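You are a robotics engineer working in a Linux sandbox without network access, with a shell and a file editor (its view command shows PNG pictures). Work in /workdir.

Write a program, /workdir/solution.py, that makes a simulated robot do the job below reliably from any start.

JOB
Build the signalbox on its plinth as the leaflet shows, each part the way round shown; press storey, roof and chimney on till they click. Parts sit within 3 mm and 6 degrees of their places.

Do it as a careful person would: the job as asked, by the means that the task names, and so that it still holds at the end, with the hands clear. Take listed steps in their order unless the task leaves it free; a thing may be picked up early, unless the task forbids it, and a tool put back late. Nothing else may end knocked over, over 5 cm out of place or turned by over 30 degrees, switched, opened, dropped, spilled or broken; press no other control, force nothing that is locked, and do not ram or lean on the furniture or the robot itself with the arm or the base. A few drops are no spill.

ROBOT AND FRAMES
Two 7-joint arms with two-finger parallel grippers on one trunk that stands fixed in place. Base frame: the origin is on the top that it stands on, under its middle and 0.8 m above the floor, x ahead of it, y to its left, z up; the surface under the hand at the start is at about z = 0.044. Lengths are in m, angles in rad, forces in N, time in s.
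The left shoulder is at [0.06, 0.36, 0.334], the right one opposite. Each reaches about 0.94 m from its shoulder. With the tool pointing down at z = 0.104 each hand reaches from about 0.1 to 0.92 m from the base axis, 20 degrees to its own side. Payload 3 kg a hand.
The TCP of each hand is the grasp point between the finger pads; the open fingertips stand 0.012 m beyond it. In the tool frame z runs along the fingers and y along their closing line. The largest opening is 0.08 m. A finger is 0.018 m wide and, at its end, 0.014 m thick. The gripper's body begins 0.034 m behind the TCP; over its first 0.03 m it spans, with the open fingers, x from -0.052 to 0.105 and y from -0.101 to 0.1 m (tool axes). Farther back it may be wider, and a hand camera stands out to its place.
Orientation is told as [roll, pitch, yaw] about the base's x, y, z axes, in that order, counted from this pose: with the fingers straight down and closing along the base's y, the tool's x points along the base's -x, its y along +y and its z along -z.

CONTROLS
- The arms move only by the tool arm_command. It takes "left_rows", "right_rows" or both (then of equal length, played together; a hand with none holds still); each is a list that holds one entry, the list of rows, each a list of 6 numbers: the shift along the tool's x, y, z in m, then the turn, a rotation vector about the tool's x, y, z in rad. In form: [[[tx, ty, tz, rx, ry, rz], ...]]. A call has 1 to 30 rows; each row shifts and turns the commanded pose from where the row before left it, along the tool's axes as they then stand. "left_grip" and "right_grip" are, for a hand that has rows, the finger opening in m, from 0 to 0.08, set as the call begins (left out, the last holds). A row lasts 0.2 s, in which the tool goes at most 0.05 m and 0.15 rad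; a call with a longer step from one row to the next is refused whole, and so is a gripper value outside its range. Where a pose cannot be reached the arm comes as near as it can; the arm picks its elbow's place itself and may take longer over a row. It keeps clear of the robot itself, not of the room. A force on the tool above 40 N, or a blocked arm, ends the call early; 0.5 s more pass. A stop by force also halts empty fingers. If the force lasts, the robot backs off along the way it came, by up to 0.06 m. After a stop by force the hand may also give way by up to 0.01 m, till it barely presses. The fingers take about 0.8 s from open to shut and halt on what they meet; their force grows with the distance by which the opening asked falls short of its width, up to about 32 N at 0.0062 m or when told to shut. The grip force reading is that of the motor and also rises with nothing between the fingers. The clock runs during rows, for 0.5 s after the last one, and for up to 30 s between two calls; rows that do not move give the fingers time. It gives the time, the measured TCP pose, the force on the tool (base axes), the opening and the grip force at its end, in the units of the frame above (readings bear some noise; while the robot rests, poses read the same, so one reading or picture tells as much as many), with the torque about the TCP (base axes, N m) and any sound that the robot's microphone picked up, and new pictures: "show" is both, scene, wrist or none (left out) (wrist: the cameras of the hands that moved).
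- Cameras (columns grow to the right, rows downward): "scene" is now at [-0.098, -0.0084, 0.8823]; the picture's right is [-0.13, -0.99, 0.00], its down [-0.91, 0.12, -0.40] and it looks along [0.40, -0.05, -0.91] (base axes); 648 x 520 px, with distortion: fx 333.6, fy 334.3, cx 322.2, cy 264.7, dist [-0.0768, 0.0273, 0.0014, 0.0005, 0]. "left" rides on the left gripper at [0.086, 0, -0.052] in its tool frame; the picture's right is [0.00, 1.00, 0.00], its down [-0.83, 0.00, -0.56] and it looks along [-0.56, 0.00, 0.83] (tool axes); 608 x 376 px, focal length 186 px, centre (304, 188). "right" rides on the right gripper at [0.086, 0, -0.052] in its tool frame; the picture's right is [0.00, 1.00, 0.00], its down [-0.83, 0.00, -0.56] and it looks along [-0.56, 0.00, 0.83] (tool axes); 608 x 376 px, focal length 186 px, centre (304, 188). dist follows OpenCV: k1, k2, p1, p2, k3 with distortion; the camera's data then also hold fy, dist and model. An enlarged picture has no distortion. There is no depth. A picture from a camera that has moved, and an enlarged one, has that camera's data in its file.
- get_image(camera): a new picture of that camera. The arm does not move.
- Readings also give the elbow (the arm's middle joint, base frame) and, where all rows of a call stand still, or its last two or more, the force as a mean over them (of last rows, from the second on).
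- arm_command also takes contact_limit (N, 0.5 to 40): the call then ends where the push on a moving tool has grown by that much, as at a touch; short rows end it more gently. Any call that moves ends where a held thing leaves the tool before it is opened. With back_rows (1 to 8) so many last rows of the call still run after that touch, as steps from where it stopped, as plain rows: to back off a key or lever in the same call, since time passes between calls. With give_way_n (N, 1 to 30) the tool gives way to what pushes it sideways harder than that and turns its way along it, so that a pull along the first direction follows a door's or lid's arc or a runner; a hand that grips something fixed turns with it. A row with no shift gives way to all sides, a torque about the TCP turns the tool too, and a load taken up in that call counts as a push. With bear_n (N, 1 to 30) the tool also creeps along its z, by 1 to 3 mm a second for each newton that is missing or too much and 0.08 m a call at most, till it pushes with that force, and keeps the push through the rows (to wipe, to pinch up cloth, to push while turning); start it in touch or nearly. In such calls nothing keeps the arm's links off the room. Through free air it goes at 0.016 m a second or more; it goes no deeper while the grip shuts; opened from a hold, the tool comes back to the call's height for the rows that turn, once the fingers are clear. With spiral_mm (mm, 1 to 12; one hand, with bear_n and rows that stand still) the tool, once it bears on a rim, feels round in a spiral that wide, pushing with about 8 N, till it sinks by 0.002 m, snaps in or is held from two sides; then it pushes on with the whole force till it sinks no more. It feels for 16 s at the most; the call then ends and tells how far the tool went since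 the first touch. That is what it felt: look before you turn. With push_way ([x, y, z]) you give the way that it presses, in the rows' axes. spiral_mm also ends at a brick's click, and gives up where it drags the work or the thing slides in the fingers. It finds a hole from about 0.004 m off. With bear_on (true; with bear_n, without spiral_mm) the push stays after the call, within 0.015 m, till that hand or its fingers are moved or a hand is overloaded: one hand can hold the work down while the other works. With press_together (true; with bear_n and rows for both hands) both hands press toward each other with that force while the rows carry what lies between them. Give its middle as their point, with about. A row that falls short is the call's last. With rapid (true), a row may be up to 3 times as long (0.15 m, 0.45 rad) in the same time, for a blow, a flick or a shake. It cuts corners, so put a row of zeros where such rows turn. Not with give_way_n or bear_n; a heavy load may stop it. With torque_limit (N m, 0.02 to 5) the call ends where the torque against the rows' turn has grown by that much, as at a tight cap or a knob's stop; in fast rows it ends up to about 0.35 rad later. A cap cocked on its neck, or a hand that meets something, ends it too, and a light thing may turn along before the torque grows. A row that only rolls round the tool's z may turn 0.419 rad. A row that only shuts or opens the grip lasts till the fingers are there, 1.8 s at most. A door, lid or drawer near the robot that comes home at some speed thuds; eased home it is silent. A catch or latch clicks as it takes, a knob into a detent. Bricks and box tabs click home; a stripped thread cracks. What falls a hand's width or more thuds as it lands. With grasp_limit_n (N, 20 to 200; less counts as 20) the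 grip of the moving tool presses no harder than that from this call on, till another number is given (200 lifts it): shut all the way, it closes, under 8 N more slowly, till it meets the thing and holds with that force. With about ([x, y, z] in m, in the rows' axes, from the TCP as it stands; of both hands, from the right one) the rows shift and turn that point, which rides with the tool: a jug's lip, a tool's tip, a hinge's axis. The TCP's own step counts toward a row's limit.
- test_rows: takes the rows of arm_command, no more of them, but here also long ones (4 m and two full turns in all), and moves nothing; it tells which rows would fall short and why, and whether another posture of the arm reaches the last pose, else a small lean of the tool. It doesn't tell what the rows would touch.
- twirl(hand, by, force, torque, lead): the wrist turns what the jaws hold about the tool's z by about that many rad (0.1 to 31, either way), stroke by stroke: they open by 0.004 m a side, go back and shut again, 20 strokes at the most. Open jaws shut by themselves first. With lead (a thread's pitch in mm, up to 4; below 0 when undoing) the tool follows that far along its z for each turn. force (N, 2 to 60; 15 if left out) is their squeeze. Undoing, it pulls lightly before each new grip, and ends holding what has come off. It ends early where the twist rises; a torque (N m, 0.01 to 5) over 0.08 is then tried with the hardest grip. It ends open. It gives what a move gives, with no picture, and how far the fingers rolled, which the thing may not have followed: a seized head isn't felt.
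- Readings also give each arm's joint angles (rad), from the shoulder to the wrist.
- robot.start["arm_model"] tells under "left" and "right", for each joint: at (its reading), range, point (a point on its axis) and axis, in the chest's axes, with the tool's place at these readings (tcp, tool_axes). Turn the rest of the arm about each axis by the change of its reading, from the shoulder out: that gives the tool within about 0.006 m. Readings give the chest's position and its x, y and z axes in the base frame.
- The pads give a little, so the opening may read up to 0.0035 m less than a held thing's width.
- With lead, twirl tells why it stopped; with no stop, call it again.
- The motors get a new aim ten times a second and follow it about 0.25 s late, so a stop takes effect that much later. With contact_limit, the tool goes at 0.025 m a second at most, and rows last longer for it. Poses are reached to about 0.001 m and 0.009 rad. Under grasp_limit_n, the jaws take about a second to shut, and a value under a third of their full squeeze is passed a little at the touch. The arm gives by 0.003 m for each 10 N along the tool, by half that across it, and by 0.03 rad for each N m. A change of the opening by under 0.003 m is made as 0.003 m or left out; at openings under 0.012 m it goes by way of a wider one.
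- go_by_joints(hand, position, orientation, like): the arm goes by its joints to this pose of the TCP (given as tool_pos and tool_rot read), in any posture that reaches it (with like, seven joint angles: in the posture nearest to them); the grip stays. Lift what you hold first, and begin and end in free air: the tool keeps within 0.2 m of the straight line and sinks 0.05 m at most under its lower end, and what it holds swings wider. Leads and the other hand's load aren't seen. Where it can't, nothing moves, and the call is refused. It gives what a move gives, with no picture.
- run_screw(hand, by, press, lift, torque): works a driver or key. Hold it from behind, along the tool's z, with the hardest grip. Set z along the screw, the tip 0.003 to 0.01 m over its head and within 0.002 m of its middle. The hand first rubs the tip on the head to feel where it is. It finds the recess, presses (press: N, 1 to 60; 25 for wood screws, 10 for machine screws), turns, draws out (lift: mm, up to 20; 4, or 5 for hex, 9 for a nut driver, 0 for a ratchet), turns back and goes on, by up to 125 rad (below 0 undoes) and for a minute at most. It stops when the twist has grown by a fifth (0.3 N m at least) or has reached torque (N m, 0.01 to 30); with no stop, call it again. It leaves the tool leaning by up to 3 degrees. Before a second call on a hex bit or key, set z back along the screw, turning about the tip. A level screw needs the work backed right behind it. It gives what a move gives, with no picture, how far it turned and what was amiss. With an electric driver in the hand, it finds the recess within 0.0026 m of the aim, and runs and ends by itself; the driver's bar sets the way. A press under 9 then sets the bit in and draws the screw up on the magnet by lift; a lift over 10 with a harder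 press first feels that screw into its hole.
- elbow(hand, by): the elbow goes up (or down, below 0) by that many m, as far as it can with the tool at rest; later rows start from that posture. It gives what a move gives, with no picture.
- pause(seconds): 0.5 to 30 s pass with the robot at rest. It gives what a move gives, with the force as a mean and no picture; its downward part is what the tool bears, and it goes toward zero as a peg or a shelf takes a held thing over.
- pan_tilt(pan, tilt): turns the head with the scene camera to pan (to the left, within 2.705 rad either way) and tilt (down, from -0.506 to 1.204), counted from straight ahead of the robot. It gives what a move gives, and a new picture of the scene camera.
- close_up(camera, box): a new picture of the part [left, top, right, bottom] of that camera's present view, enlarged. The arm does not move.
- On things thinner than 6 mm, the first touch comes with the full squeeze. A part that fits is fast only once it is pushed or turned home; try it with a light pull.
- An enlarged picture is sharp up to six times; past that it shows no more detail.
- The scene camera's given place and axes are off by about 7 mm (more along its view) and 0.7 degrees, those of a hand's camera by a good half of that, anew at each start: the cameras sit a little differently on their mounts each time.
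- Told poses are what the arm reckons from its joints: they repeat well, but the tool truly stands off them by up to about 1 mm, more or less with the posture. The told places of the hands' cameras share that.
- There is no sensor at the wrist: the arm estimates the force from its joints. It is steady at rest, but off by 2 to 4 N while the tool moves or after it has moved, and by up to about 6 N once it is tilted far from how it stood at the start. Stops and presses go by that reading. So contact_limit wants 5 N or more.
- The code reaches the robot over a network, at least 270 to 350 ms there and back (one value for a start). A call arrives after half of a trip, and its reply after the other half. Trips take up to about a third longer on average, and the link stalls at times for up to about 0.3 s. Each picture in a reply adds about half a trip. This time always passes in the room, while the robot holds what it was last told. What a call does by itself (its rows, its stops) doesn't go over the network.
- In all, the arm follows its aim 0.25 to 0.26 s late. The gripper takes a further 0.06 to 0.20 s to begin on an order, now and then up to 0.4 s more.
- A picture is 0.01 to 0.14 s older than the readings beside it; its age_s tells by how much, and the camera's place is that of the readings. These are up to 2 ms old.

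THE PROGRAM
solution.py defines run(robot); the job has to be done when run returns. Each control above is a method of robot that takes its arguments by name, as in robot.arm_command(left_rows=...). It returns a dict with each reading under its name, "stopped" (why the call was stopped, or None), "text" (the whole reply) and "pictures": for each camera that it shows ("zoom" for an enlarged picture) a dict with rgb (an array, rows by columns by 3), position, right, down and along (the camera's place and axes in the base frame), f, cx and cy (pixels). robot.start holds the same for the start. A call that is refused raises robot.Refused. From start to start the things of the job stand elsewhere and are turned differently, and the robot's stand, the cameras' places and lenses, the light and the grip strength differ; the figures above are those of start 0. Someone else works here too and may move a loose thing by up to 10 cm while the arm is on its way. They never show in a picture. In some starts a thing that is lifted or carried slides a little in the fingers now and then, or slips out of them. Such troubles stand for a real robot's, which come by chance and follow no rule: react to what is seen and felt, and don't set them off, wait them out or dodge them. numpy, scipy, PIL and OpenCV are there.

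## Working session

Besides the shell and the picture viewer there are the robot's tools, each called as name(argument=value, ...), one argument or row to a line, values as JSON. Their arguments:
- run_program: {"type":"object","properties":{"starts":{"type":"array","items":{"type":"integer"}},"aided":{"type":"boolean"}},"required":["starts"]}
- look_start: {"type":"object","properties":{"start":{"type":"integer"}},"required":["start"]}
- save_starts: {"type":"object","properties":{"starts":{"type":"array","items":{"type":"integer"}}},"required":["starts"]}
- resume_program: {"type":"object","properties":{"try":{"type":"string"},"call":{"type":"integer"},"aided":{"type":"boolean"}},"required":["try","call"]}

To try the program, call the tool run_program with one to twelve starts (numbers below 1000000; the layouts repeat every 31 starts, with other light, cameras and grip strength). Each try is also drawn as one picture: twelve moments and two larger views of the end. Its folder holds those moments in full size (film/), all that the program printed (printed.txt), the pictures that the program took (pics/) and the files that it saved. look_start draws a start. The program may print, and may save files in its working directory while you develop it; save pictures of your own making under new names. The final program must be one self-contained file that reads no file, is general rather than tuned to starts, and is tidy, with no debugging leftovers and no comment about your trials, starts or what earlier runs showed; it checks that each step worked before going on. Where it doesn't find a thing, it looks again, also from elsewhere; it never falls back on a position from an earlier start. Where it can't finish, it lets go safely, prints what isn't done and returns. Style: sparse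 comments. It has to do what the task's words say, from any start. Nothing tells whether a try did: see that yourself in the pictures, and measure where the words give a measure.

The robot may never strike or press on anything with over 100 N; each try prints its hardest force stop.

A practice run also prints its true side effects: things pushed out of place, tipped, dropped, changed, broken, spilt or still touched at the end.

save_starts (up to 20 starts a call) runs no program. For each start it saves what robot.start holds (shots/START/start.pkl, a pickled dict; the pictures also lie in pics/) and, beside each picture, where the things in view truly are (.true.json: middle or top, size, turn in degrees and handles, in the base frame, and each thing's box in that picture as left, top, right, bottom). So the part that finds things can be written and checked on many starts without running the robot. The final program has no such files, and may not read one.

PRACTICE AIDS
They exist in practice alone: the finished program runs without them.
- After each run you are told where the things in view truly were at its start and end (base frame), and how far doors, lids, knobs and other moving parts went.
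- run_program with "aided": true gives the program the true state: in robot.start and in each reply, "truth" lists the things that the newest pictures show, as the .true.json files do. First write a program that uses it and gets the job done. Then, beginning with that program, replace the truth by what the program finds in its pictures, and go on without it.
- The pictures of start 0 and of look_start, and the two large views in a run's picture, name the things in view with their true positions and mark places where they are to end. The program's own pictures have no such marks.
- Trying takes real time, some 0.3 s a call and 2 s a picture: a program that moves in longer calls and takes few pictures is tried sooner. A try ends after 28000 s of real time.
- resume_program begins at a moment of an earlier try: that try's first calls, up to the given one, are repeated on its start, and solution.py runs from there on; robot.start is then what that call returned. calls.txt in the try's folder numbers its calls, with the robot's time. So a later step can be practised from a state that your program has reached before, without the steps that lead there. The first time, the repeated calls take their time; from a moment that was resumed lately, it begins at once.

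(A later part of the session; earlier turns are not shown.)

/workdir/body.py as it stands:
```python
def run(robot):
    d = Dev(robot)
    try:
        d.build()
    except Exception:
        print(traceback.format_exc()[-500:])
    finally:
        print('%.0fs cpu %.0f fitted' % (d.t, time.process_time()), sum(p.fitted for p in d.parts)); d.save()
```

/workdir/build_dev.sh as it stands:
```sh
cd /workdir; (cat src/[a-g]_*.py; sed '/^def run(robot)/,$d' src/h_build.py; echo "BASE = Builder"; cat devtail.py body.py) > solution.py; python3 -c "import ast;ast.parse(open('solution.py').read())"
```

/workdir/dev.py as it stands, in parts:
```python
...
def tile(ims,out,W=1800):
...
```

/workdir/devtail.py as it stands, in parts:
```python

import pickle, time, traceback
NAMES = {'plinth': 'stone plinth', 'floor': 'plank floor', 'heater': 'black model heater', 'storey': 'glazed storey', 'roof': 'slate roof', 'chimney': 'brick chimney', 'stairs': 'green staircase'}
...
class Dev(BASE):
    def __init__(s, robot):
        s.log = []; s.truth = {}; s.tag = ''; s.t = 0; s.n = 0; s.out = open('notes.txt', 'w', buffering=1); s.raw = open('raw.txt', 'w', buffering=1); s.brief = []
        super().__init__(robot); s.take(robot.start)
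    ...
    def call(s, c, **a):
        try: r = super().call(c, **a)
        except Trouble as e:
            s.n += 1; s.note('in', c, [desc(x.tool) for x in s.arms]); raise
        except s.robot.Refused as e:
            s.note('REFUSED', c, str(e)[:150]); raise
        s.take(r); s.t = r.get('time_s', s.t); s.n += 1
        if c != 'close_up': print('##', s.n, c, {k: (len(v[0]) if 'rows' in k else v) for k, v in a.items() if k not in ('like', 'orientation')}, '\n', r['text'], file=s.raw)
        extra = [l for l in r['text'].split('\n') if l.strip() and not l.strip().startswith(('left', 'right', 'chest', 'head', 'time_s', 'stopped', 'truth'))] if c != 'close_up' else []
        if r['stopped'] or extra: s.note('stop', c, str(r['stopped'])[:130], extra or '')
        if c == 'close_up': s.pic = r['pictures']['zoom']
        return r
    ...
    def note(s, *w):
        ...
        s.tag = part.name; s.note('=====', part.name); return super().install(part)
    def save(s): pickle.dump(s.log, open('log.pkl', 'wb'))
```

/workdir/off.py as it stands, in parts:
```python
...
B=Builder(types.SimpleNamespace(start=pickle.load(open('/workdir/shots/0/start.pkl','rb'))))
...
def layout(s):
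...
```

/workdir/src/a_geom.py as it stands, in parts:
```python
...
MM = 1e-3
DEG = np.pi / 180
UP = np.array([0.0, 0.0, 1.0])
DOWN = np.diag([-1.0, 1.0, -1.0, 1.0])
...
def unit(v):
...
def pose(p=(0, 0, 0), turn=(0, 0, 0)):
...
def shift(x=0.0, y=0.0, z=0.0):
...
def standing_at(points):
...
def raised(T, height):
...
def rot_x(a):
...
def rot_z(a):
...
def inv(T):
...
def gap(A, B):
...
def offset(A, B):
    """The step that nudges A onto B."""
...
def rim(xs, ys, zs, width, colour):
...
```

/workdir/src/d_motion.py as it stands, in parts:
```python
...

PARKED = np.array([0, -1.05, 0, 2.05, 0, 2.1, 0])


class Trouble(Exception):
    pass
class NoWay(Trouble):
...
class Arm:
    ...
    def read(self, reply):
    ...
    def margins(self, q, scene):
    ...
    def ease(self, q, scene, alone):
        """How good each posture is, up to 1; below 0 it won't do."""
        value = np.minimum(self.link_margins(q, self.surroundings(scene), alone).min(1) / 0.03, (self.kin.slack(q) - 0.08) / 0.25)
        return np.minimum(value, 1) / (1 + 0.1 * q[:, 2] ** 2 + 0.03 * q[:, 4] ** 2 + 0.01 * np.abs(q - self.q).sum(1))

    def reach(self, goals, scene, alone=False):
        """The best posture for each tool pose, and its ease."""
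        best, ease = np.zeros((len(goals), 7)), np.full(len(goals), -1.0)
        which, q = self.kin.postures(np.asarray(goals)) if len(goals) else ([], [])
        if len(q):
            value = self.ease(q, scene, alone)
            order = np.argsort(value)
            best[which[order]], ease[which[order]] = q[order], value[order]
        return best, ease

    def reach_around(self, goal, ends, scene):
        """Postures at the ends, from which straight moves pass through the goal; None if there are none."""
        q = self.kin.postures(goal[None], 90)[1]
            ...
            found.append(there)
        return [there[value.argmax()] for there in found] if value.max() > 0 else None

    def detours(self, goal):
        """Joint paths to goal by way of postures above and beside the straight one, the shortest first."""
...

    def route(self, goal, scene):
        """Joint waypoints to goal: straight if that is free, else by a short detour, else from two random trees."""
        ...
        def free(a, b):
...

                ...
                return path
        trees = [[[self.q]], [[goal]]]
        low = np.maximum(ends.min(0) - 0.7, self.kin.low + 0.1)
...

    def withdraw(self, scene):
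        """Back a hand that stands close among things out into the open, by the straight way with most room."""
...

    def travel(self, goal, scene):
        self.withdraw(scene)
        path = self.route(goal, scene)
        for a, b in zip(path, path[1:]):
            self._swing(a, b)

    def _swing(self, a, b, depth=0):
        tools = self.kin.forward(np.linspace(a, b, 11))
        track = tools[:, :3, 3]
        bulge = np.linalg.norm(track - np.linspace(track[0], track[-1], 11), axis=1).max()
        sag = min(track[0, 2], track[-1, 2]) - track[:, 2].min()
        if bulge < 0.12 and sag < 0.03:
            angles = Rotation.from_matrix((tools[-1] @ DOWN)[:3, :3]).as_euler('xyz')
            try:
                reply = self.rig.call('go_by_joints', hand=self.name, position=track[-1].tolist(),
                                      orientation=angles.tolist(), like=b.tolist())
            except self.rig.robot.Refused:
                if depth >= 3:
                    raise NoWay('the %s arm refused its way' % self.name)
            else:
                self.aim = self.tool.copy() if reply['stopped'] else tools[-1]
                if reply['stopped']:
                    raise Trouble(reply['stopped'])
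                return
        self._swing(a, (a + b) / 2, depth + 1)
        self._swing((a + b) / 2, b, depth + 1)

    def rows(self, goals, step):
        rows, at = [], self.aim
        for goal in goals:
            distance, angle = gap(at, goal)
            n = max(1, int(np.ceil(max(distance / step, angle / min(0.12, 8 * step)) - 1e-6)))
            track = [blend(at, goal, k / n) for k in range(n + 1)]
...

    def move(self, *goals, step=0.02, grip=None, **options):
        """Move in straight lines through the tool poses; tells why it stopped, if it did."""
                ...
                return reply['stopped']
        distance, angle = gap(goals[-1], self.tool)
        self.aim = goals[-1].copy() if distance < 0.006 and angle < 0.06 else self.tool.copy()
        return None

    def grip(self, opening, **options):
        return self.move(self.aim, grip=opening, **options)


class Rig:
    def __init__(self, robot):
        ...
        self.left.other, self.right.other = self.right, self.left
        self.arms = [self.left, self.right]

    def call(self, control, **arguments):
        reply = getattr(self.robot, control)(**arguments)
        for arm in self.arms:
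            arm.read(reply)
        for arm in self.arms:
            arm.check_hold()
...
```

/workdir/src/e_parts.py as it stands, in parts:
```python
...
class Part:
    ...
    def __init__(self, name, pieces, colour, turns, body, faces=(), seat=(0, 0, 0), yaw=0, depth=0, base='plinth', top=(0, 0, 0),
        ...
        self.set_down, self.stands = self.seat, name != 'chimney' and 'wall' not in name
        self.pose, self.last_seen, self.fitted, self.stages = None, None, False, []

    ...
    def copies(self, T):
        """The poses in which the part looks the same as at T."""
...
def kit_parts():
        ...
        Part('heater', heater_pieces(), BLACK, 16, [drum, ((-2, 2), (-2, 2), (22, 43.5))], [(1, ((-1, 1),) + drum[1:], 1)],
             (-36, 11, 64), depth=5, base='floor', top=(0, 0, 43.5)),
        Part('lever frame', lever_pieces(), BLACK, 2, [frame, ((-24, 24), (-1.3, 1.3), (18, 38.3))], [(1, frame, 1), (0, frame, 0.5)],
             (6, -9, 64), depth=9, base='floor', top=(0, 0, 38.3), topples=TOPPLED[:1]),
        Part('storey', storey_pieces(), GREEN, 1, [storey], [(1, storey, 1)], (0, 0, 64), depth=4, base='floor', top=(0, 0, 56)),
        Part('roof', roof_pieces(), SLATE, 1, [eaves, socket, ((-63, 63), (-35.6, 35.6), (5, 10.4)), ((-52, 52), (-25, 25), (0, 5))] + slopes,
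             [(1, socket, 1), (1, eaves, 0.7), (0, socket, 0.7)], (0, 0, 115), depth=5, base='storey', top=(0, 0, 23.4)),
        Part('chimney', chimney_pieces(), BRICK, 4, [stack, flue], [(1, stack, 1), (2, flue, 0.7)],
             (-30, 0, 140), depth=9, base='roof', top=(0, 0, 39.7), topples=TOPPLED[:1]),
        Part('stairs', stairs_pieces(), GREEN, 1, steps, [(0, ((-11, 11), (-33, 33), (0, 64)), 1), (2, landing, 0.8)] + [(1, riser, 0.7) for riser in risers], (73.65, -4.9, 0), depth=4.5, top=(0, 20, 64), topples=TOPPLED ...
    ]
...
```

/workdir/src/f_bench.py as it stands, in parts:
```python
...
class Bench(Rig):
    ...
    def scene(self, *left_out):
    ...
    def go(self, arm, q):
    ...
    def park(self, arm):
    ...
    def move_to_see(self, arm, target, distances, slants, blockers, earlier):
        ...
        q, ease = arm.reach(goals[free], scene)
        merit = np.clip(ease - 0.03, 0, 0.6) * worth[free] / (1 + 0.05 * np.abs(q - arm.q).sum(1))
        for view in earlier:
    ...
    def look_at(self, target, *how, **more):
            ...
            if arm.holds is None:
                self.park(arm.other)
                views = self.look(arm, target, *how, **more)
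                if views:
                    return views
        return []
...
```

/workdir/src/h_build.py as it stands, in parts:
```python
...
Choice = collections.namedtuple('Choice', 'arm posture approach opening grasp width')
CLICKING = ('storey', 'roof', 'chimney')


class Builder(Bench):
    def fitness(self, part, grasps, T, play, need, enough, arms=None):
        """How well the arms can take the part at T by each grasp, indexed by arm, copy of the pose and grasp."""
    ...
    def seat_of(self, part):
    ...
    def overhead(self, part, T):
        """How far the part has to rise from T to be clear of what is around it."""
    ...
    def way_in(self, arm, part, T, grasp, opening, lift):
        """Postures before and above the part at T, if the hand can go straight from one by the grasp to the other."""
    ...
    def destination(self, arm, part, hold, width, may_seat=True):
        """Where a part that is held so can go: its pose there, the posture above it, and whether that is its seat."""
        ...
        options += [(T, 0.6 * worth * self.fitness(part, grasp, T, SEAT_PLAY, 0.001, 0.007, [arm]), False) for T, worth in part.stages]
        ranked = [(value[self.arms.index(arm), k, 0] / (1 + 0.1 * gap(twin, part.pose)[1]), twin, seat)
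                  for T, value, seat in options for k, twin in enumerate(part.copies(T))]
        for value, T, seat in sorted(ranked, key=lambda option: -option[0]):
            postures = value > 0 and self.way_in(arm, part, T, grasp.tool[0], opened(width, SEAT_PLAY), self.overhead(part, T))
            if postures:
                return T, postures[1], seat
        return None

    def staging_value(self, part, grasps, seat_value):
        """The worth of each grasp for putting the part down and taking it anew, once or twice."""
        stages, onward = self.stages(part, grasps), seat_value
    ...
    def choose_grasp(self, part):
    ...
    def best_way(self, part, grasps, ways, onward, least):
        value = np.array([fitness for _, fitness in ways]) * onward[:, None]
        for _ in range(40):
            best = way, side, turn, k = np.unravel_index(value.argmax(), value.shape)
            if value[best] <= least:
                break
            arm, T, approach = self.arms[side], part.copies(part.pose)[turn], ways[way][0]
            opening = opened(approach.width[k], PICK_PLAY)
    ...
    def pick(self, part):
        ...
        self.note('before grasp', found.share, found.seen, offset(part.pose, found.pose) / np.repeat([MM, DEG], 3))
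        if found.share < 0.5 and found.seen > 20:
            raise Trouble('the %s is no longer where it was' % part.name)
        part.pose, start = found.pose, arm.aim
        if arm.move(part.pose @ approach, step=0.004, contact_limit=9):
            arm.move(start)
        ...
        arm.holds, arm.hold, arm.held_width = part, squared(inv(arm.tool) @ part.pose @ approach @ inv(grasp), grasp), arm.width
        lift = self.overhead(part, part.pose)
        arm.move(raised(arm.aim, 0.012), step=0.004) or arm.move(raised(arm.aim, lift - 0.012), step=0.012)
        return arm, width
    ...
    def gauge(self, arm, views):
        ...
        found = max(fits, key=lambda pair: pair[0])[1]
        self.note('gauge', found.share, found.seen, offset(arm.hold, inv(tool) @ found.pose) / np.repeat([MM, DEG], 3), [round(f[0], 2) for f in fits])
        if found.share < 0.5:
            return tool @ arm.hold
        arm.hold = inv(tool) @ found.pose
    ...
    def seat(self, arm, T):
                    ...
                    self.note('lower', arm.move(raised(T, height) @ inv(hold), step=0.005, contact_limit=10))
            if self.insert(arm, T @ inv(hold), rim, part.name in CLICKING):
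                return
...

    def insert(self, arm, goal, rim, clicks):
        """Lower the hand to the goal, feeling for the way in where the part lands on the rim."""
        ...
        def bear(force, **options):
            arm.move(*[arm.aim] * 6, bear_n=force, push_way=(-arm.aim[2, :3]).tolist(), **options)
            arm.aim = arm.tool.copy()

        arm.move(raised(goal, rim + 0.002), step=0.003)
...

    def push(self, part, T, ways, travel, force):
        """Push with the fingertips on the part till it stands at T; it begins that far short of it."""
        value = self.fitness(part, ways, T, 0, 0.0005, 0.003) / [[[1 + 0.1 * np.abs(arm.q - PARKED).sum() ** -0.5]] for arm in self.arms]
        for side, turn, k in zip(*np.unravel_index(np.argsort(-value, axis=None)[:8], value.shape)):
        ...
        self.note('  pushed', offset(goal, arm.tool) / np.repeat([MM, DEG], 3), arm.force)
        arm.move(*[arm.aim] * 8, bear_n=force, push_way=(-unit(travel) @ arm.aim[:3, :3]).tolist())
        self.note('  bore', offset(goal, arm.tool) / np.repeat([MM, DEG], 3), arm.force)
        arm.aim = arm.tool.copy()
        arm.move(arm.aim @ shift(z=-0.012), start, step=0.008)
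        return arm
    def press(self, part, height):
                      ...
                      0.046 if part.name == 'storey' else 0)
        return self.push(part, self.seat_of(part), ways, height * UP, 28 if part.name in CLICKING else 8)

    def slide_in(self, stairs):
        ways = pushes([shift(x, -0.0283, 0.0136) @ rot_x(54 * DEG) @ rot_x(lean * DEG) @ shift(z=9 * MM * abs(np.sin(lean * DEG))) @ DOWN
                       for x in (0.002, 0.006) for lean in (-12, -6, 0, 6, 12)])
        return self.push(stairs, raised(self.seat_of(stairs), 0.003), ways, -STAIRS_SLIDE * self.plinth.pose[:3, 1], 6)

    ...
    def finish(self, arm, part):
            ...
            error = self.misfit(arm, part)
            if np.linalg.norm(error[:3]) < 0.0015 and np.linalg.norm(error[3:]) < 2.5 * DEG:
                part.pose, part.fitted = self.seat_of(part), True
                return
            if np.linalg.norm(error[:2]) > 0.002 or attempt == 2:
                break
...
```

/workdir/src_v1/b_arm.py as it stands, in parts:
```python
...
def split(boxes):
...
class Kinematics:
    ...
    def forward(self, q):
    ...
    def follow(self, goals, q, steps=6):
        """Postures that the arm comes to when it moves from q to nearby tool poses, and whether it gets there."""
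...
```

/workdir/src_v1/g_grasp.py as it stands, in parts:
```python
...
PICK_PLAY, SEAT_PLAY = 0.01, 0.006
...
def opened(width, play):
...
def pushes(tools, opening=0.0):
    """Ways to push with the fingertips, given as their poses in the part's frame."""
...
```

```bash
cd /workdir && cat > ed.py <<'EOF'
def sub(f,a,b,n=1):
    s=open(f).read()
    assert s.count(a)>=1,(f,a)
    open(f,'w').write(s.replace(a,b) if n==0 else s.replace(a,b,n))
def between(f,a,b,new):
    s=open(f).read();i=s.index(a);j=s.index(b,i) if b else len(s)
    open(f,'w').write(s[:i]+new+s[j:])
A,Bm,C,D,E,F,G,H=['/workdir/src/%s.py'%n for n in 'a_geom b_arm c_vision d_motion e_parts f_bench g_grasp h_build'.split()]
EOF
python3 - <<'EOF'
from ed import *
between(D,"        trees = [[[self.q]]","    def withdraw",'''        path = self.explore(ends, free)
        short = [0]
        while short[-1] < len(path) - 1:
            i = short[-1]
            short.append(next(j for j in range(len(path) - 1, i, -1) if j == i + 1 or free(path[i], path[j])))
        return [path[i] for i in short]

    def explore(self, ends, free):
        """Grow a random tree of paths from each end till the two meet."""
        def grow(tree, aim, strides):
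            path = tree[np.linalg.norm(np.array([path[-1] for path in tree]) - aim, axis=1).argmin()]
            for _ in range(strides):
                left = np.linalg.norm(aim - path[-1])
                new = aim if left < 0.4 else path[-1] + (aim - path[-1]) * 0.4 / left
                if not free(path[-1], new):
                    break
                path = path + [new]
                tree.append(path)
                if left < 0.4:
                    break
            return path

        random, trees = self.rig.random, [[[end]] for end in ends]
        low = np.maximum(ends.min(0) - 0.8, self.kin.low + 0.1)
        high = np.minimum(ends.max(0) + 0.8, self.kin.high - 0.1)
        for k in range(800):
            end, aim = ends[k % 2], random.uniform(low, high)
            if k < 12 or k % 10 > 6:
                aim = self.kin.follow(shift(*random.normal((0.03, 0, 0.15), 0.06)) @ self.kin.forward(end), [end])[0][0]
            mine = grow(trees[k % 2], aim, 3)
            theirs = grow(trees[1 - k % 2], mine[-1], 20)
            if np.array_equal(mine[-1], theirs[-1]):
                return (mine + theirs[-2::-1])[::-1 if k % 2 else 1]
        raise NoWay('no free way for the %s arm' % self.name)

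''')
between(D,"    def travel","    def rows",'''    def travel(self, goal, scene):
        self.withdraw(scene)
        path = self.route(goal, scene)
        for a, b in zip(path, path[1:]):
            self.swing(a, b)

    def swing(self, a, b):
        """Go along a straight line of the joints. Where the robot declines, go by halves, and a short stretch by rows."""
        tools = self.kin.forward(np.linspace(a, b, 11))
        track = tools[:, :3, 3]
        bulge = np.linalg.norm(track - np.linspace(track[0], track[-1], 11), axis=1).max()
        sag = min(track[0, 2], track[-1, 2]) - track[:, 2].min()
        if bulge < 0.12 and sag < 0.03:
            angles = Rotation.from_matrix((tools[-1] @ DOWN)[:3, :3]).as_euler('xyz')
            with contextlib.suppress(self.rig.robot.Refused):
                stopped = self.rig.call('go_by_joints', hand=self.name, position=track[-1].tolist(),
                                        orientation=angles.tolist(), like=b.tolist())['stopped']
                self.aim = self.tool.copy() if stopped else tools[-1]
                if stopped:
                    raise Trouble(stopped)
                return
        if np.abs(b - a).max() > 0.3:
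            self.swing(a, (a + b) / 2)
            self.swing((a + b) / 2, b)
        elif self.move(*tools[2::2], step=0.03) or not self.is_at(tools[-1], 0.01):
            raise NoWay('the %s arm did not get through' % self.name)

    def is_at(self, goal, tolerance):
        distance, angle = gap(goal, self.tool)
        return distance < tolerance and angle < 10 * tolerance

''')
sub(D,'''        distance, angle = gap(goals[-1], self.tool)
        self.aim = goals[-1].copy() if distance < 0.006 and angle < 0.06 else self.tool.copy()''','''        self.aim = goals[-1].copy() if self.is_at(goals[-1], 0.006) else self.tool.copy()''')
sub(D,"        self.arms = [self.left, self.right]\n","        self.arms, self.clicks = [self.left, self.right], 0\n")
sub(D,'''        for arm in self.arms:
            arm.read(reply)
''','''        self.clicks += any(line.startswith('heard') and ('snap' in line or 'click' in line) for line in reply['text'].splitlines())
        for arm in self.arms:
            arm.read(reply)
''')
sub(D,'''    def grip(self''','''    def bear(self, force, way, rows=6, **options):
        """Push along the way with that force."""
        self.move(*[self.aim] * rows, bear_n=force, push_way=(unit(way) @ self.aim[:3, :3]).tolist(), **options)
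        self.aim = self.tool.copy()

    def grip(self''')
sub(E,"(-36, 11, 64)","(-36, 11, 64.6)");sub(E,"(6, -9, 64)","(6, -9, 64.8)");sub(E,"(0, 0, 115), depth=5","(0, 0, 115.7), depth=4.5");sub(E,"(-30, 0, 140)","(-30, 0, 140.6)")
sub(E,"self.pose, self.last_seen, self.fitted, self.stages = None, None, False, []","self.pose, self.last_seen, self.stages, self.misses = None, None, [], []\n        self.clicks, self.clicked, self.fitted = name in ('storey', 'roof', 'chimney'), False, False")
sub(H,"CLICKING = ('storey', 'roof', 'chimney')\n","")
sub(H,"if self.insert(arm, T @ inv(hold), rim, part.name in CLICKING):","if self.insert(arm, T @ inv(hold), rim):")
between(H,"    def insert","    def push(",'''    def insert(self, arm, goal, rim):
        """Lower the hand to the goal, feeling for the way in where the part lands on the rim."""
        def height():
            self.note('  at', offset(goal, arm.tool) / np.repeat([MM, DEG], 3), arm.force)
            return arm.tool[2, 3] - goal[2, 3]

        part, clicks = arm.holds, self.clicks
        arm.move(raised(goal, rim + 0.002), step=0.003)
        stopped = arm.move(raised(goal, max(rim - 0.005, -0.001)), step=0.001, contact_limit=7)
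        if part.clicks:
            arm.bear(24, -UP, 8)
            if self.clicks == clicks and height() > 0.0012:
                arm.move(raised(goal, rim + 0.002), step=0.002)
                arm.bear(26, -UP, spiral_mm=3)
            part.clicked = self.clicks > clicks
            return height() < 0.0012 or part.clicked
        if stopped and height() > rim - 0.0015:
            arm.bear(10, -UP, spiral_mm=3)
            if height() > rim - 0.002:
                return False
            goal = shift(*(arm.tool - goal)[:2, 3]) @ goal
        if height() > 0.006:
            arm.move(raised(goal, 0.003), step=0.003, contact_limit=10)
        arm.bear(7, -UP)
        return height() < 0.0018

''')
sub(H,"""        arm.move(*[arm.aim] * 8, bear_n=force, push_way=(-unit(travel) @ arm.aim[:3, :3]).tolist())
""","""        arm.bear(force, -travel, 8)
""")
sub(H,"""        arm.aim = arm.tool.copy()
        arm.move(arm.aim @ shift(z=-0.012), start""","""        arm.move(arm.aim @ shift(z=-0.012), start""")
sub(H,"""        return self.push(part, self.seat_of(part), ways, height * UP, 28 if part.name in CLICKING else 8)""",
"""        clicks = self.clicks
        arm = self.push(part, self.seat_of(part), ways, height * UP, 30 if part.clicks else 8)
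        part.clicked |= self.clicks > clicks
        return arm""")
between(H,"        ways = pushes([shift(x, -0.0283","        return self.push(stairs",'''        ways = pushes([shift(0.005, -0.0283 + 0.00519 * k, 0.0136 + 0.0072 * k) @ rot_z(yaw * DEG) @ rot_x((54 + lean) * DEG)
                       @ shift(z=0.009 * np.sin(lean * DEG)) @ DOWN @ rot_z(roll * DEG)
                       for k in (1, 2) for yaw in (-8, 0) for lean in (6, 12) for roll in (75, 90, 105)])
''')
sub(H,"value = self.fitness(part, ways, T, 0, 0.0005, 0.003)","value = self.fitness(part, ways, T, 0, 0.0005, 0.006)")
sub(H,"""            if np.linalg.norm(error[:3]) < 0.0015 and np.linalg.norm(error[3:]) < 2.5 * DEG:
""","""            near = np.linalg.norm(error[:2]) < 0.0025 and error[2] < 0.0018 and np.linalg.norm(error[3:]) < 3 * DEG
            if part.clicked or near and (attempt == 2 or not part.clicks):
""")
sub(H,"if np.linalg.norm(error[:2]) > 0.002 or attempt == 2:","if np.linalg.norm(error[:2]) > 0.0025 or attempt == 2:")
sub(H,"if found.share < 0.5:\n            raise Trouble('the %s is not seen in its place'","if found.share < 0.5 and not part.clicked:\n            raise Trouble('the %s is not seen in its place'")
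sub(H,"""        value = np.array([fitness for _, fitness in ways]) * onward[:, None]
""","""        value = np.array([fitness for _, fitness in ways]) * onward[:, None]
        for arm, tool in part.misses:
            tools = part.copies(part.pose)[:, None] @ grasps.tool
            alike = (tools[..., :3, :3] * tool[:3, :3]).sum((2, 3)) > 2.6
            value[:, self.arms.index(arm)] *= np.where(alike, 0.3, 0.7)
""")
sub(H,"""        self.park(arm.other)
        arm.grip(opening)
        self.go(arm, q)
""","""        part.misses.append((arm, part.pose @ grasp))
        self.park(arm.other)
        arm.grip(opening)
        self.go(arm, q)
""")
sub(H,"""        if found.share < 0.5 and found.seen > 20:
""","""        if found.share < 0.5 and found.seen > 20:
            part.misses.pop()
""")
sub(H,"if arm.move(part.pose @ approach, step=0.004, contact_limit=9):","if arm.move(part.pose @ approach, step=0.004, contact_limit=9) or not arm.is_at(part.pose @ approach, 0.003):")
sub(H,"""        lift = self.overhead(part, part.pose)
""","""        part.misses.pop()
        lift = self.overhead(part, part.pose)
""")
sub('devtail.py',"        try: r = super().call(c, **a)\n        except Trouble as e:","        if c == 'go_by_joints':\n            h = getattr(s, a['hand']); s.moves.append([a['hand'], h.q, np.array(a['like']), h.other.q, h.width, False])\n        try: r = super().call(c, **a)\n        except Trouble as e:")
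sub('devtail.py',"            s.note('REFUSED', c, str(e)[:150]); raise","            if c == 'go_by_joints': s.moves[-1][-1] = True\n            else: s.note('REFUSED', c, str(e)[:150])\n            raise")
sub('devtail.py',"s.log = [];","s.log = []; s.moves = [];")
sub('devtail.py',"def save(s): pickle.dump(s.log, open('log.pkl', 'wb'))","def save(s): pickle.dump(s.log, open('log.pkl', 'wb')); pickle.dump(s.moves, open('moves.pkl', 'wb'))")
sub('devtail.py',"import pickle, time, traceback","import pickle, time, traceback, warnings\nwarnings.simplefilter('ignore')")
sub('devtail.py',"s.note('stop', c, str(r['stopped'])[:130], extra or '')","s.note('stop', str(r['stopped']).split(';')[0][-60:], extra or '')")
sub('body.py',"    except Exception:\n","    except Trouble as e:\n        print('GAVE UP', e)\n    except Exception:\n")
sub(H,"[round(f[0], 2) for f in fits]","np.array([f[0] for f in fits])")
EOF
cat > t6.py <<'EOF'
from off import *
def timed(arm,goal,scene):
    t=time.process_time()
    try: P=arm.route(goal,scene);L=sum(np.linalg.norm(np.diff(arm.kin.forward(np.linspace(a,b,10))[:,:3,3],axis=0),axis=1).sum() for a,b in zip(P,P[1:]));o='%d'%(len(P)-1)+('(%.1fm)'%L if len(P)>4 else '')
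    except NoWay: o='**NOWAY'
    t=time.process_time()-t;arm.q=goal;arm.tool=arm.kin.forward(goal)[0]
    return o+('[%.0fs]'%t if t>2.5 else '')
for s in eval(sys.argv[1]):
    layout(s);out=[]
    for p in B.parts:
        if len(sys.argv)<3 or any(k in p.name for k in sys.argv[2:]):
          o=p.name[:4]
          for rep in range(4):
            try:
                arm,q,ap,op,g,w=B.choose_grasp(p);arm.width=op;o+=' '+arm.name[0]+timed(arm,q,B.scene())
                arm.q=arm.kin.follow(raised(p.pose@ap,B.overhead(p,p.pose))[None],[q],10)[0][0];arm.width=w;arm.holds,arm.hold=p,inv(g)
                T,q,seat=B.destination(arm,p,inv(g),w);o+='>'+timed(arm,q,B.scene(p))
            except Trouble as e: o+=' **'+('NOGRASP' if 'lies' in str(e) else 'NOSET');break
            finally:
                for a in B.arms: a.holds=None;a.q=PARKED;a.tool=a.kin.forward(PARKED)[0]
            p.pose=T
            if seat: break
          out.append(o)
        p.pose=B.seat_of(p)
    print(s,'|'.join(out),flush=True)
EOF
export OMP_NUM_THREADS=1 OPENBLAS_NUM_THREADS=1; (python3 t6.py "range(0,31,2)" floor heat lever stor roof chim stair > o1.txt 2>&1 &  python3 t6.py "range(1,31,2)" floor heat lever stor roof chim stair > o2.txt 2>&1; wait); cat o1.txt o2.txt
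```

```text
Still running in the background as job /tmp/bash_jobs.1000/06faca237e9a (pid 4458).
```

```bash
cd /workdir && sleep 120; cat o1.txt o2.txt
```

```text
0 floo l2>3|heat r4(1.5m)[6s]>3|leve l2>4(1.0m)|stor l3>3|roof l2>3|chim r2>4(1.4m)|stai l2>2 l2>5(1.0m)[3s]
2 floo l2>3|heat r2>4(2.0m)|leve l2>2|stor l2>3|roof l2>3|chim l2>3|stai l3>2 l3>2
4 floo l3>3|heat r**NOWAY[7s]>4(2.7m)|leve r3>3|stor l2>2|roof l2>2|chim r2>4(1.3m)[4s]|stai r2>2 l3>2
6 floo l2>2|heat l3>3|leve l2>3|stor r1>2|roof l2>2|chim l2>3 l2>3|stai r2>5(2.0m) r2[3s]>**NOWAY[5s]
8 floo l2>2|heat r3>4(1.0m)|leve r3>4(1.7m)|stor l2>2|roof l2>3|chim r4(1.5m)[6s]>4(1.9m)[4s]|stai l2>3 l1>2 r**NOWAY[6s]>2[4s]
10 floo l3[3s]>4(0.6m)|heat r3[3s]>4(1.3m)[4s]|leve l2>2|stor l3>3|roof l4(1.0m)>5(1.0m)|chim l3>2 l2>3|stai r1>1 l2>**NOWAY[5s]
12 floo l2>2|heat r2[3s]>3|leve r1>3|stor l2>3|roof l1>2|chim r3>4(2.6m)|stai l2>1 l3>2
14 floo l2>**NOWAY[4s]|heat r5(1.5m)[3s]>3|leve r4(1.3m)>3[3s]|stor l3>3|roof l2>3|chim r2>6(2.7m)[3s]|stai r2>2 l3>3
16 floo l2>3|heat r3>4(1.1m)|leve r2>3|stor l2>2|roof l2>3|chim r**NOWAY[7s]>2 l2>2|stai r2>**NOWAY[5s]
18 floo l3>2|heat r3[5s]>5(1.0m)|leve l2>3|stor r2>3|roof l2>3|chim r2>4(0.9m)|stai r3[3s]>**NOWAY[5s]
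20 floo r1>2|heat l3>4(0.9m)|leve l2>4(1.2m)|stor l2>3|roof l4(0.9m)>4(0.9m)|chim l2>1|stai r2>2 l2>2
22 floo l1>2|heat r3[6s]>3|leve r2>2|stor l2>5(1.5m)|roof l2>3|chim r2>4(1.9m)|stai l2>3 l3>2
24 floo r1>3|heat r3[3s]>3|leve r2>3|stor l3>2|roof l2>2|chim r2>4(1.8m)|stai r2>**NOWAY[5s]
26 floo r2>2|heat r3[5s]>4(0.9m)|leve l2>2|stor l3>2|roof l1>2|chim r2>4(2.1m)[3s] l2>2|stai l1>3 r2>2 l2>3 l2>4(0.6m)
28 floo l2>4(1.1m)|heat r3[4s]>4(1.0m)[3s]|leve l2>3|stor l3>4(1.1m)|roof l1>2|chim l3>3|stai r2>2 l3>2
30 floo l2>3|heat r3[3s]>4(1.1m)|leve **NOGRASP|stor l2>4(1.2m)|roof l2>3|chim r3[3s]>4(1.3m)|stai l1>**NOWAY[4s]
1 floo l1>3|heat r4(1.2m)[3s]>5(2.3m)|leve r2>2|stor l2>2|roof l2>2|chim r2>4(2.2m)|stai l2>2 l**NOWAY[5s]>2
3 floo l2>3|heat r4(1.3m)[3s]>3[3s]|leve l2>2|stor l3>3|roof r2>3|chim l2>3|stai l2>4(0.3m)[3s]
5 floo l2>2|heat r4(1.4m)[3s]>**NOWAY[5s]|leve r3[4s]>5(1.4m)[4s]|stor l3>2|roof l1>2|chim r2>4(2.3m)|stai l2>3 l2>4(0.5m)
7 floo r1>3|heat r3>4(0.9m)|leve r1>2|stor l3>3|roof l2>3|chim l2>3|stai l2>2 l2>4(0.6m)
9 floo r1>2|heat r**NOWAY[6s]>3|leve l2>2|stor l2>3|roof l4(1.3m)>2|chim r2>4(2.0m) l2>2|stai r1>1 l2>4(0.6m)
11 floo r2>3|heat r3[4s]>5(1.3m)[3s]|leve l2>3|stor l3>3|roof l2>3|chim l3>4(0.7m)|stai r3>**NOWAY[5s]
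13 floo r2>2|heat r**NOWAY[7s]>3|leve l2>3|stor l3>7(1.4m)[3s]|roof l1>2|chim r2>4(0.5m) l2>2|stai r2>**NOWAY[5s]
15 floo l2>2|heat r3>3|leve **NOGRASP|stor l1>3|roof l2>2|chim r2[3s]>4(1.8m)|stai r3>**NOWAY[4s]
17 floo l2>6(1.0m)|heat r3[3s]>5(1.3m)[3s]|leve l2>3|stor l2>2|roof r2>2|chim r2>3|stai l5(1.1m)>**NOWAY[4s]
19 floo r1>3|heat r3[4s]>5(2.3m)|leve l2>3|stor r1>3|roof l2>4(1.0m)|chim r2>4(2.6m)|stai l3>3[3s]
21 floo r1>2|heat r3[5s]>3|leve l2>3|stor l2>3|roof l1>2|chim r2>5(1.7m)|stai l2>2 l3>3
23 floo l3>2|heat l3>4(0.8m)|leve l3>2|stor l2>3|roof l2>2|chim l2>2 l2>3|stai l2>2 l2>2
25 floo r1>3|heat r2[3s]>5(2.2m)[4s]|leve r3>2|stor r1>2|roof l2>3|chim l3>2 l2>3|stai l2>1 l2>3
27 floo l2>2|heat r3[4s]>4(1.0m)|leve r3>4(0.6m)|stor l3>2|roof l2>4(1.2m)|chim r2>5(1.9m) l2>2|stai l2>**NOWAY[5s]
29 floo l2>2|heat r2>5(2.3m)|leve l2>3|stor l2>2|roof l2>2|chim r3>7(2.4m) l2>2|stai r4(1.2m)[3s]>4(0.5m)[4s]
```

```bash
cd /workdir && python3 - <<'EOF'
from ed import *
between(D,"    def detours","    def explore",'''    def mileage(self, path):
        steps = np.vstack([np.linspace(a, b, 6) for a, b in zip(path, path[1:])])
        return np.linalg.norm(np.diff(self.kin.forward(steps)[:, :3, 3], axis=0), axis=1).sum() + 0.015 * len(path)

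    def route(self, goal, scene):
        """Joint waypoints to goal: straight if that is free, else by way of places near the ends, else by a random search."""
        ends = np.array([self.q, goal])
        tight = self.margins(ends, scene) - 0.001

        def free(a, b):
            steps = np.linspace(a, b, 2 + int(np.abs(b - a).max() / 0.025))
            away = np.linalg.norm(steps[:, None] - ends, axis=2)[..., None]
            need = np.minimum((tight + np.where(tight > 0, 0.02, 0.1) * away).min(1), 0.015)
            return all((self.margins(steps[k::4], scene) > need[k::4]).all() for k in (3, 1, 0, 2) if k < len(steps))

        if free(self.q, goal):
            return [self.q, goal]
        trees = []
        for end in ends:
            vias = self.kin.follow(ESCAPES @ self.kin.forward(end), np.tile(end, (len(ESCAPES), 1)), 8)[0]
            trees.append([[end]] + [[end, via] for via in vias if free(end, via)])
        for mine, theirs in sorted(itertools.product(*trees), key=lambda pair: self.mileage(pair[0] + pair[1][::-1]))[:250]:
            if free(mine[-1], theirs[-1]):
                return mine + theirs[::-1]
        return min((self.shorten(self.explore(trees, free), free) for _ in range(3)), key=self.mileage)

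    def shorten(self, path, free):
        for _ in range(3):
            path = [q for a, b in zip(path, path[1:]) for q in (a, (a + b) / 2)] + path[-1:]
            kept = [0]
            while kept[-1] < len(path) - 1:
                i = kept[-1]
                kept.append(next(j for j in range(len(path) - 1, i, -1) if j == i + 1 or free(path[i], path[j])))
            path = [path[i] for i in kept][::-1]
        return path[::-1]

''')
sub(D,"def explore(self, ends, free):","def explore(self, trees, free):")
sub(D,'''        random, trees = self.rig.random, [[[end]] for end in ends]
''','''        random, trees = self.rig.random, [list(tree) for tree in trees]
        ends = np.array([tree[0][0] for tree in trees])
''')
sub(D,'''            end, aim = ends[k % 2], random.uniform(low, high)
            if k < 12 or k % 10 > 6:
                aim = self.kin.follow(shift(*random.normal((0.03, 0, 0.15), 0.06)) @ self.kin.forward(end), [end])[0][0]
            mine = grow(trees[k % 2], aim, 3)
''','''            near = np.clip(random.normal(ends[0] + random.random() * (ends[1] - ends[0]), 0.35), low, high)
            mine = grow(trees[k % 2], near if k % 4 < 2 or k < 40 else random.uniform(low, high), 3)
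''')
sub(D,"PARKED = np.array([0, -1.05, 0, 2.05, 0, 2.1, 0])\n",'''PARKED = np.array([0, -1.05, 0, 2.05, 0, 2.1, 0])
ESCAPES = standing_at([np.multiply(length, unit(np.array(way))) for length in (0.03, 0.06, 0.1, 0.16, 0.24)
                       for way in ((0, 0, 1), (-1, 0, 1), (-1, 0, 0.3), (-0.5, 1, 1), (-0.5, -1, 1), (1, 0, 1.5))])
''')
sub(D,"(1 + 0.1 * q[:, 2] ** 2 + 0.03 * q[:, 4] ** 2 + 0.01 * np.abs(q - self.q).sum(1))","(1 + 0.15 * q[:, 2] ** 2 + 0.04 * q[:, 4] ** 4)")
sub(D,'''            value = self.ease(q, scene, alone)
            order = np.argsort(value)
''','''            value = self.ease(q, scene, alone)
            order = np.argsort(value * self.nearness(q) ** (not alone))
''')
sub(D,'''    def reach(self''','''    def nearness(self, q):
        return 1 / (1 + 0.2 * np.abs(q - self.q) @ (1, 1, 1, 1, 1, 1, 0.4))

    def reach(self''')
sub(D,"        return [there[value.argmax()] for there in found] if value.max() > 0 else None","        best = np.argmax(np.minimum(value, 0.6) * self.nearness(q))\n        return [there[best] for there in found] if value[best] > 0 else None")
sub(F,"worth[free] / (1 + 0.05 * np.abs(q - arm.q).sum(1))","worth[free] * arm.nearness(q) ** 0.5")
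between(H,"        ranked = [(value","    def staging_value",'''        ranked = [(value[self.arms.index(arm), k, 0] / (1 + 0.1 * gap(twin, part.pose)[1]), twin, seat)
                  for T, value, seat in options for k, twin in enumerate(part.copies(T))]
        best, found = 0, None
        for value, T, seat in sorted(ranked, key=lambda option: -option[0])[:12]:
            postures = value > 1.5 * best and self.way_in(arm, part, T, grasp.tool[0], opened(width, SEAT_PLAY), self.overhead(part, T))
            if postures and value * arm.nearness(postures[1]) > best:
                best, found = value * arm.nearness(postures[1]), (T, postures[1], seat)
        return found

''')
sub('t6.py',"('(%.1fm)'%L if len(P)>4 else '')","('(%.1fm)'%L if L>0.95 or arm.holds and L>0.7 else '')+('F' if abs(goal[4])>1.9 else '')")
EOF
export OMP_NUM_THREADS=1 OPENBLAS_NUM_THREADS=1; (timeout 550 python3 t6.py "[4,6,8,10,14,16,18,24]" floor heat lever chim stair > o1.txt 2>&1 &  timeout 550 python3 t6.py "[1,5,9,11,13,17,27,29]" floor heat lever chim stair > o2.txt 2>&1; wait); cat o1.txt o2.txt
```

```text
4 floo r1(1.1m)>2|heat l2(1.0m)>2(0.8m)|leve l2(1.0m)>2|chim r3F>4(1.8m)[3s]|stai l2>1 l3>2F
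6 floo r1(1.1m)>3|heat l3(1.0m)>3(0.9m)|leve l2>2|chim l3(1.4m)>3 l2>3|stai r2(1.1m)F>5(1.6m)[3s] r2>**NOWAY[3s]
8 floo r1(1.0m)>2|heat l2(1.0m)>3|leve r2(1.3m)F>4(1.8m)[4s]|chim r2(1.0m)F[3s]>3(1.0m)F[6s]|stai r1>**NOWAY[3s] l2>2 r**NOWAY[4s]>3F[3s]
10 floo r1(1.2m)>1|heat l2>4(0.9m)|leve l2>3|chim l3(1.0m)>2 l2>3|stai r1>1 l2>**NOWAY
14 floo l2(1.1m)F>**NOWAY[3s]|heat l3(1.0m)>4(1.0m)|leve r3(1.8m)F>**NOWAY[7s]|chim r2(1.2m)F>5(1.4m)F[3s]|stai l2>2 l2>2F
16 floo l3(1.0m)>5[4s]|heat l2(1.0m)>2|leve r2(1.1m)F>3(1.8m)[4s]|chim r4F[3s]>3 r2>3|stai r2>3
18 floo r1(1.0m)>2|heat l2(1.0m)>3(1.0m)|leve l2>3|chim r2(1.2m)F>3(0.9m)|stai l1>2 l2>2F
24 floo r2(1.2m)>2|heat l2(1.0m)>3(0.7m)|leve r2(1.1m)F>3|chim r2(1.3m)F>3(1.5m)[7s]|stai r2(1.1m)F>4
1 floo r1(1.1m)>3|heat l3(1.1m)>2|leve r2(1.1m)F>2|chim r2>4(1.6m)[3s]|stai l2(1.0m)>1 l**NOWAY[3s]>2
5 floo l2>3|heat l2(1.1m)>2(0.7m)|leve r2(1.2m)F[4s]>2(0.9m)|chim r2(1.5m)F>4(1.6m)[7s]|stai l2>2 l3>2F
9 floo r1(1.1m)>2|heat l3(1.0m)>4(0.9m)|leve l2>3|chim r2(1.1m)F[4s]>5(1.9m)[4s] l2>3|stai r1>1 r2>4[4s]
11 floo r2(1.2m)>3|heat l2(1.0m)>3|leve l2>3|chim l3(1.0m)>6(0.8m)[5s]|stai r3(1.2m)>5[7s]
13 floo r2(1.1m)>2|heat l2(1.0m)>4(0.9m)|leve l2>2|chim r2(1.0m)F[3s]>3[3s] r2>3|stai r2>4
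17 floo r1(1.2m)>3|heat l2>4|leve l2>2|chim r2(1.2m)F>5(2.1m)[4s]|stai r3>3 r**NOWAY[4s]>**NOWAY
27 floo r1(1.1m)>2|heat l2(1.0m)>4(1.0m)|leve r2(1.0m)F>3[3s]|chim r2(1.3m)F>4[5s] l2>3|stai l2>5[5s]
29 floo l2(1.0m)F>3|heat r2(1.0m)F>4(2.2m)[4s]|leve l2>3|chim r3(1.8m)F>4 r2>3|stai r3(1.1m)F[6s]>**NOWAY[6s]
```

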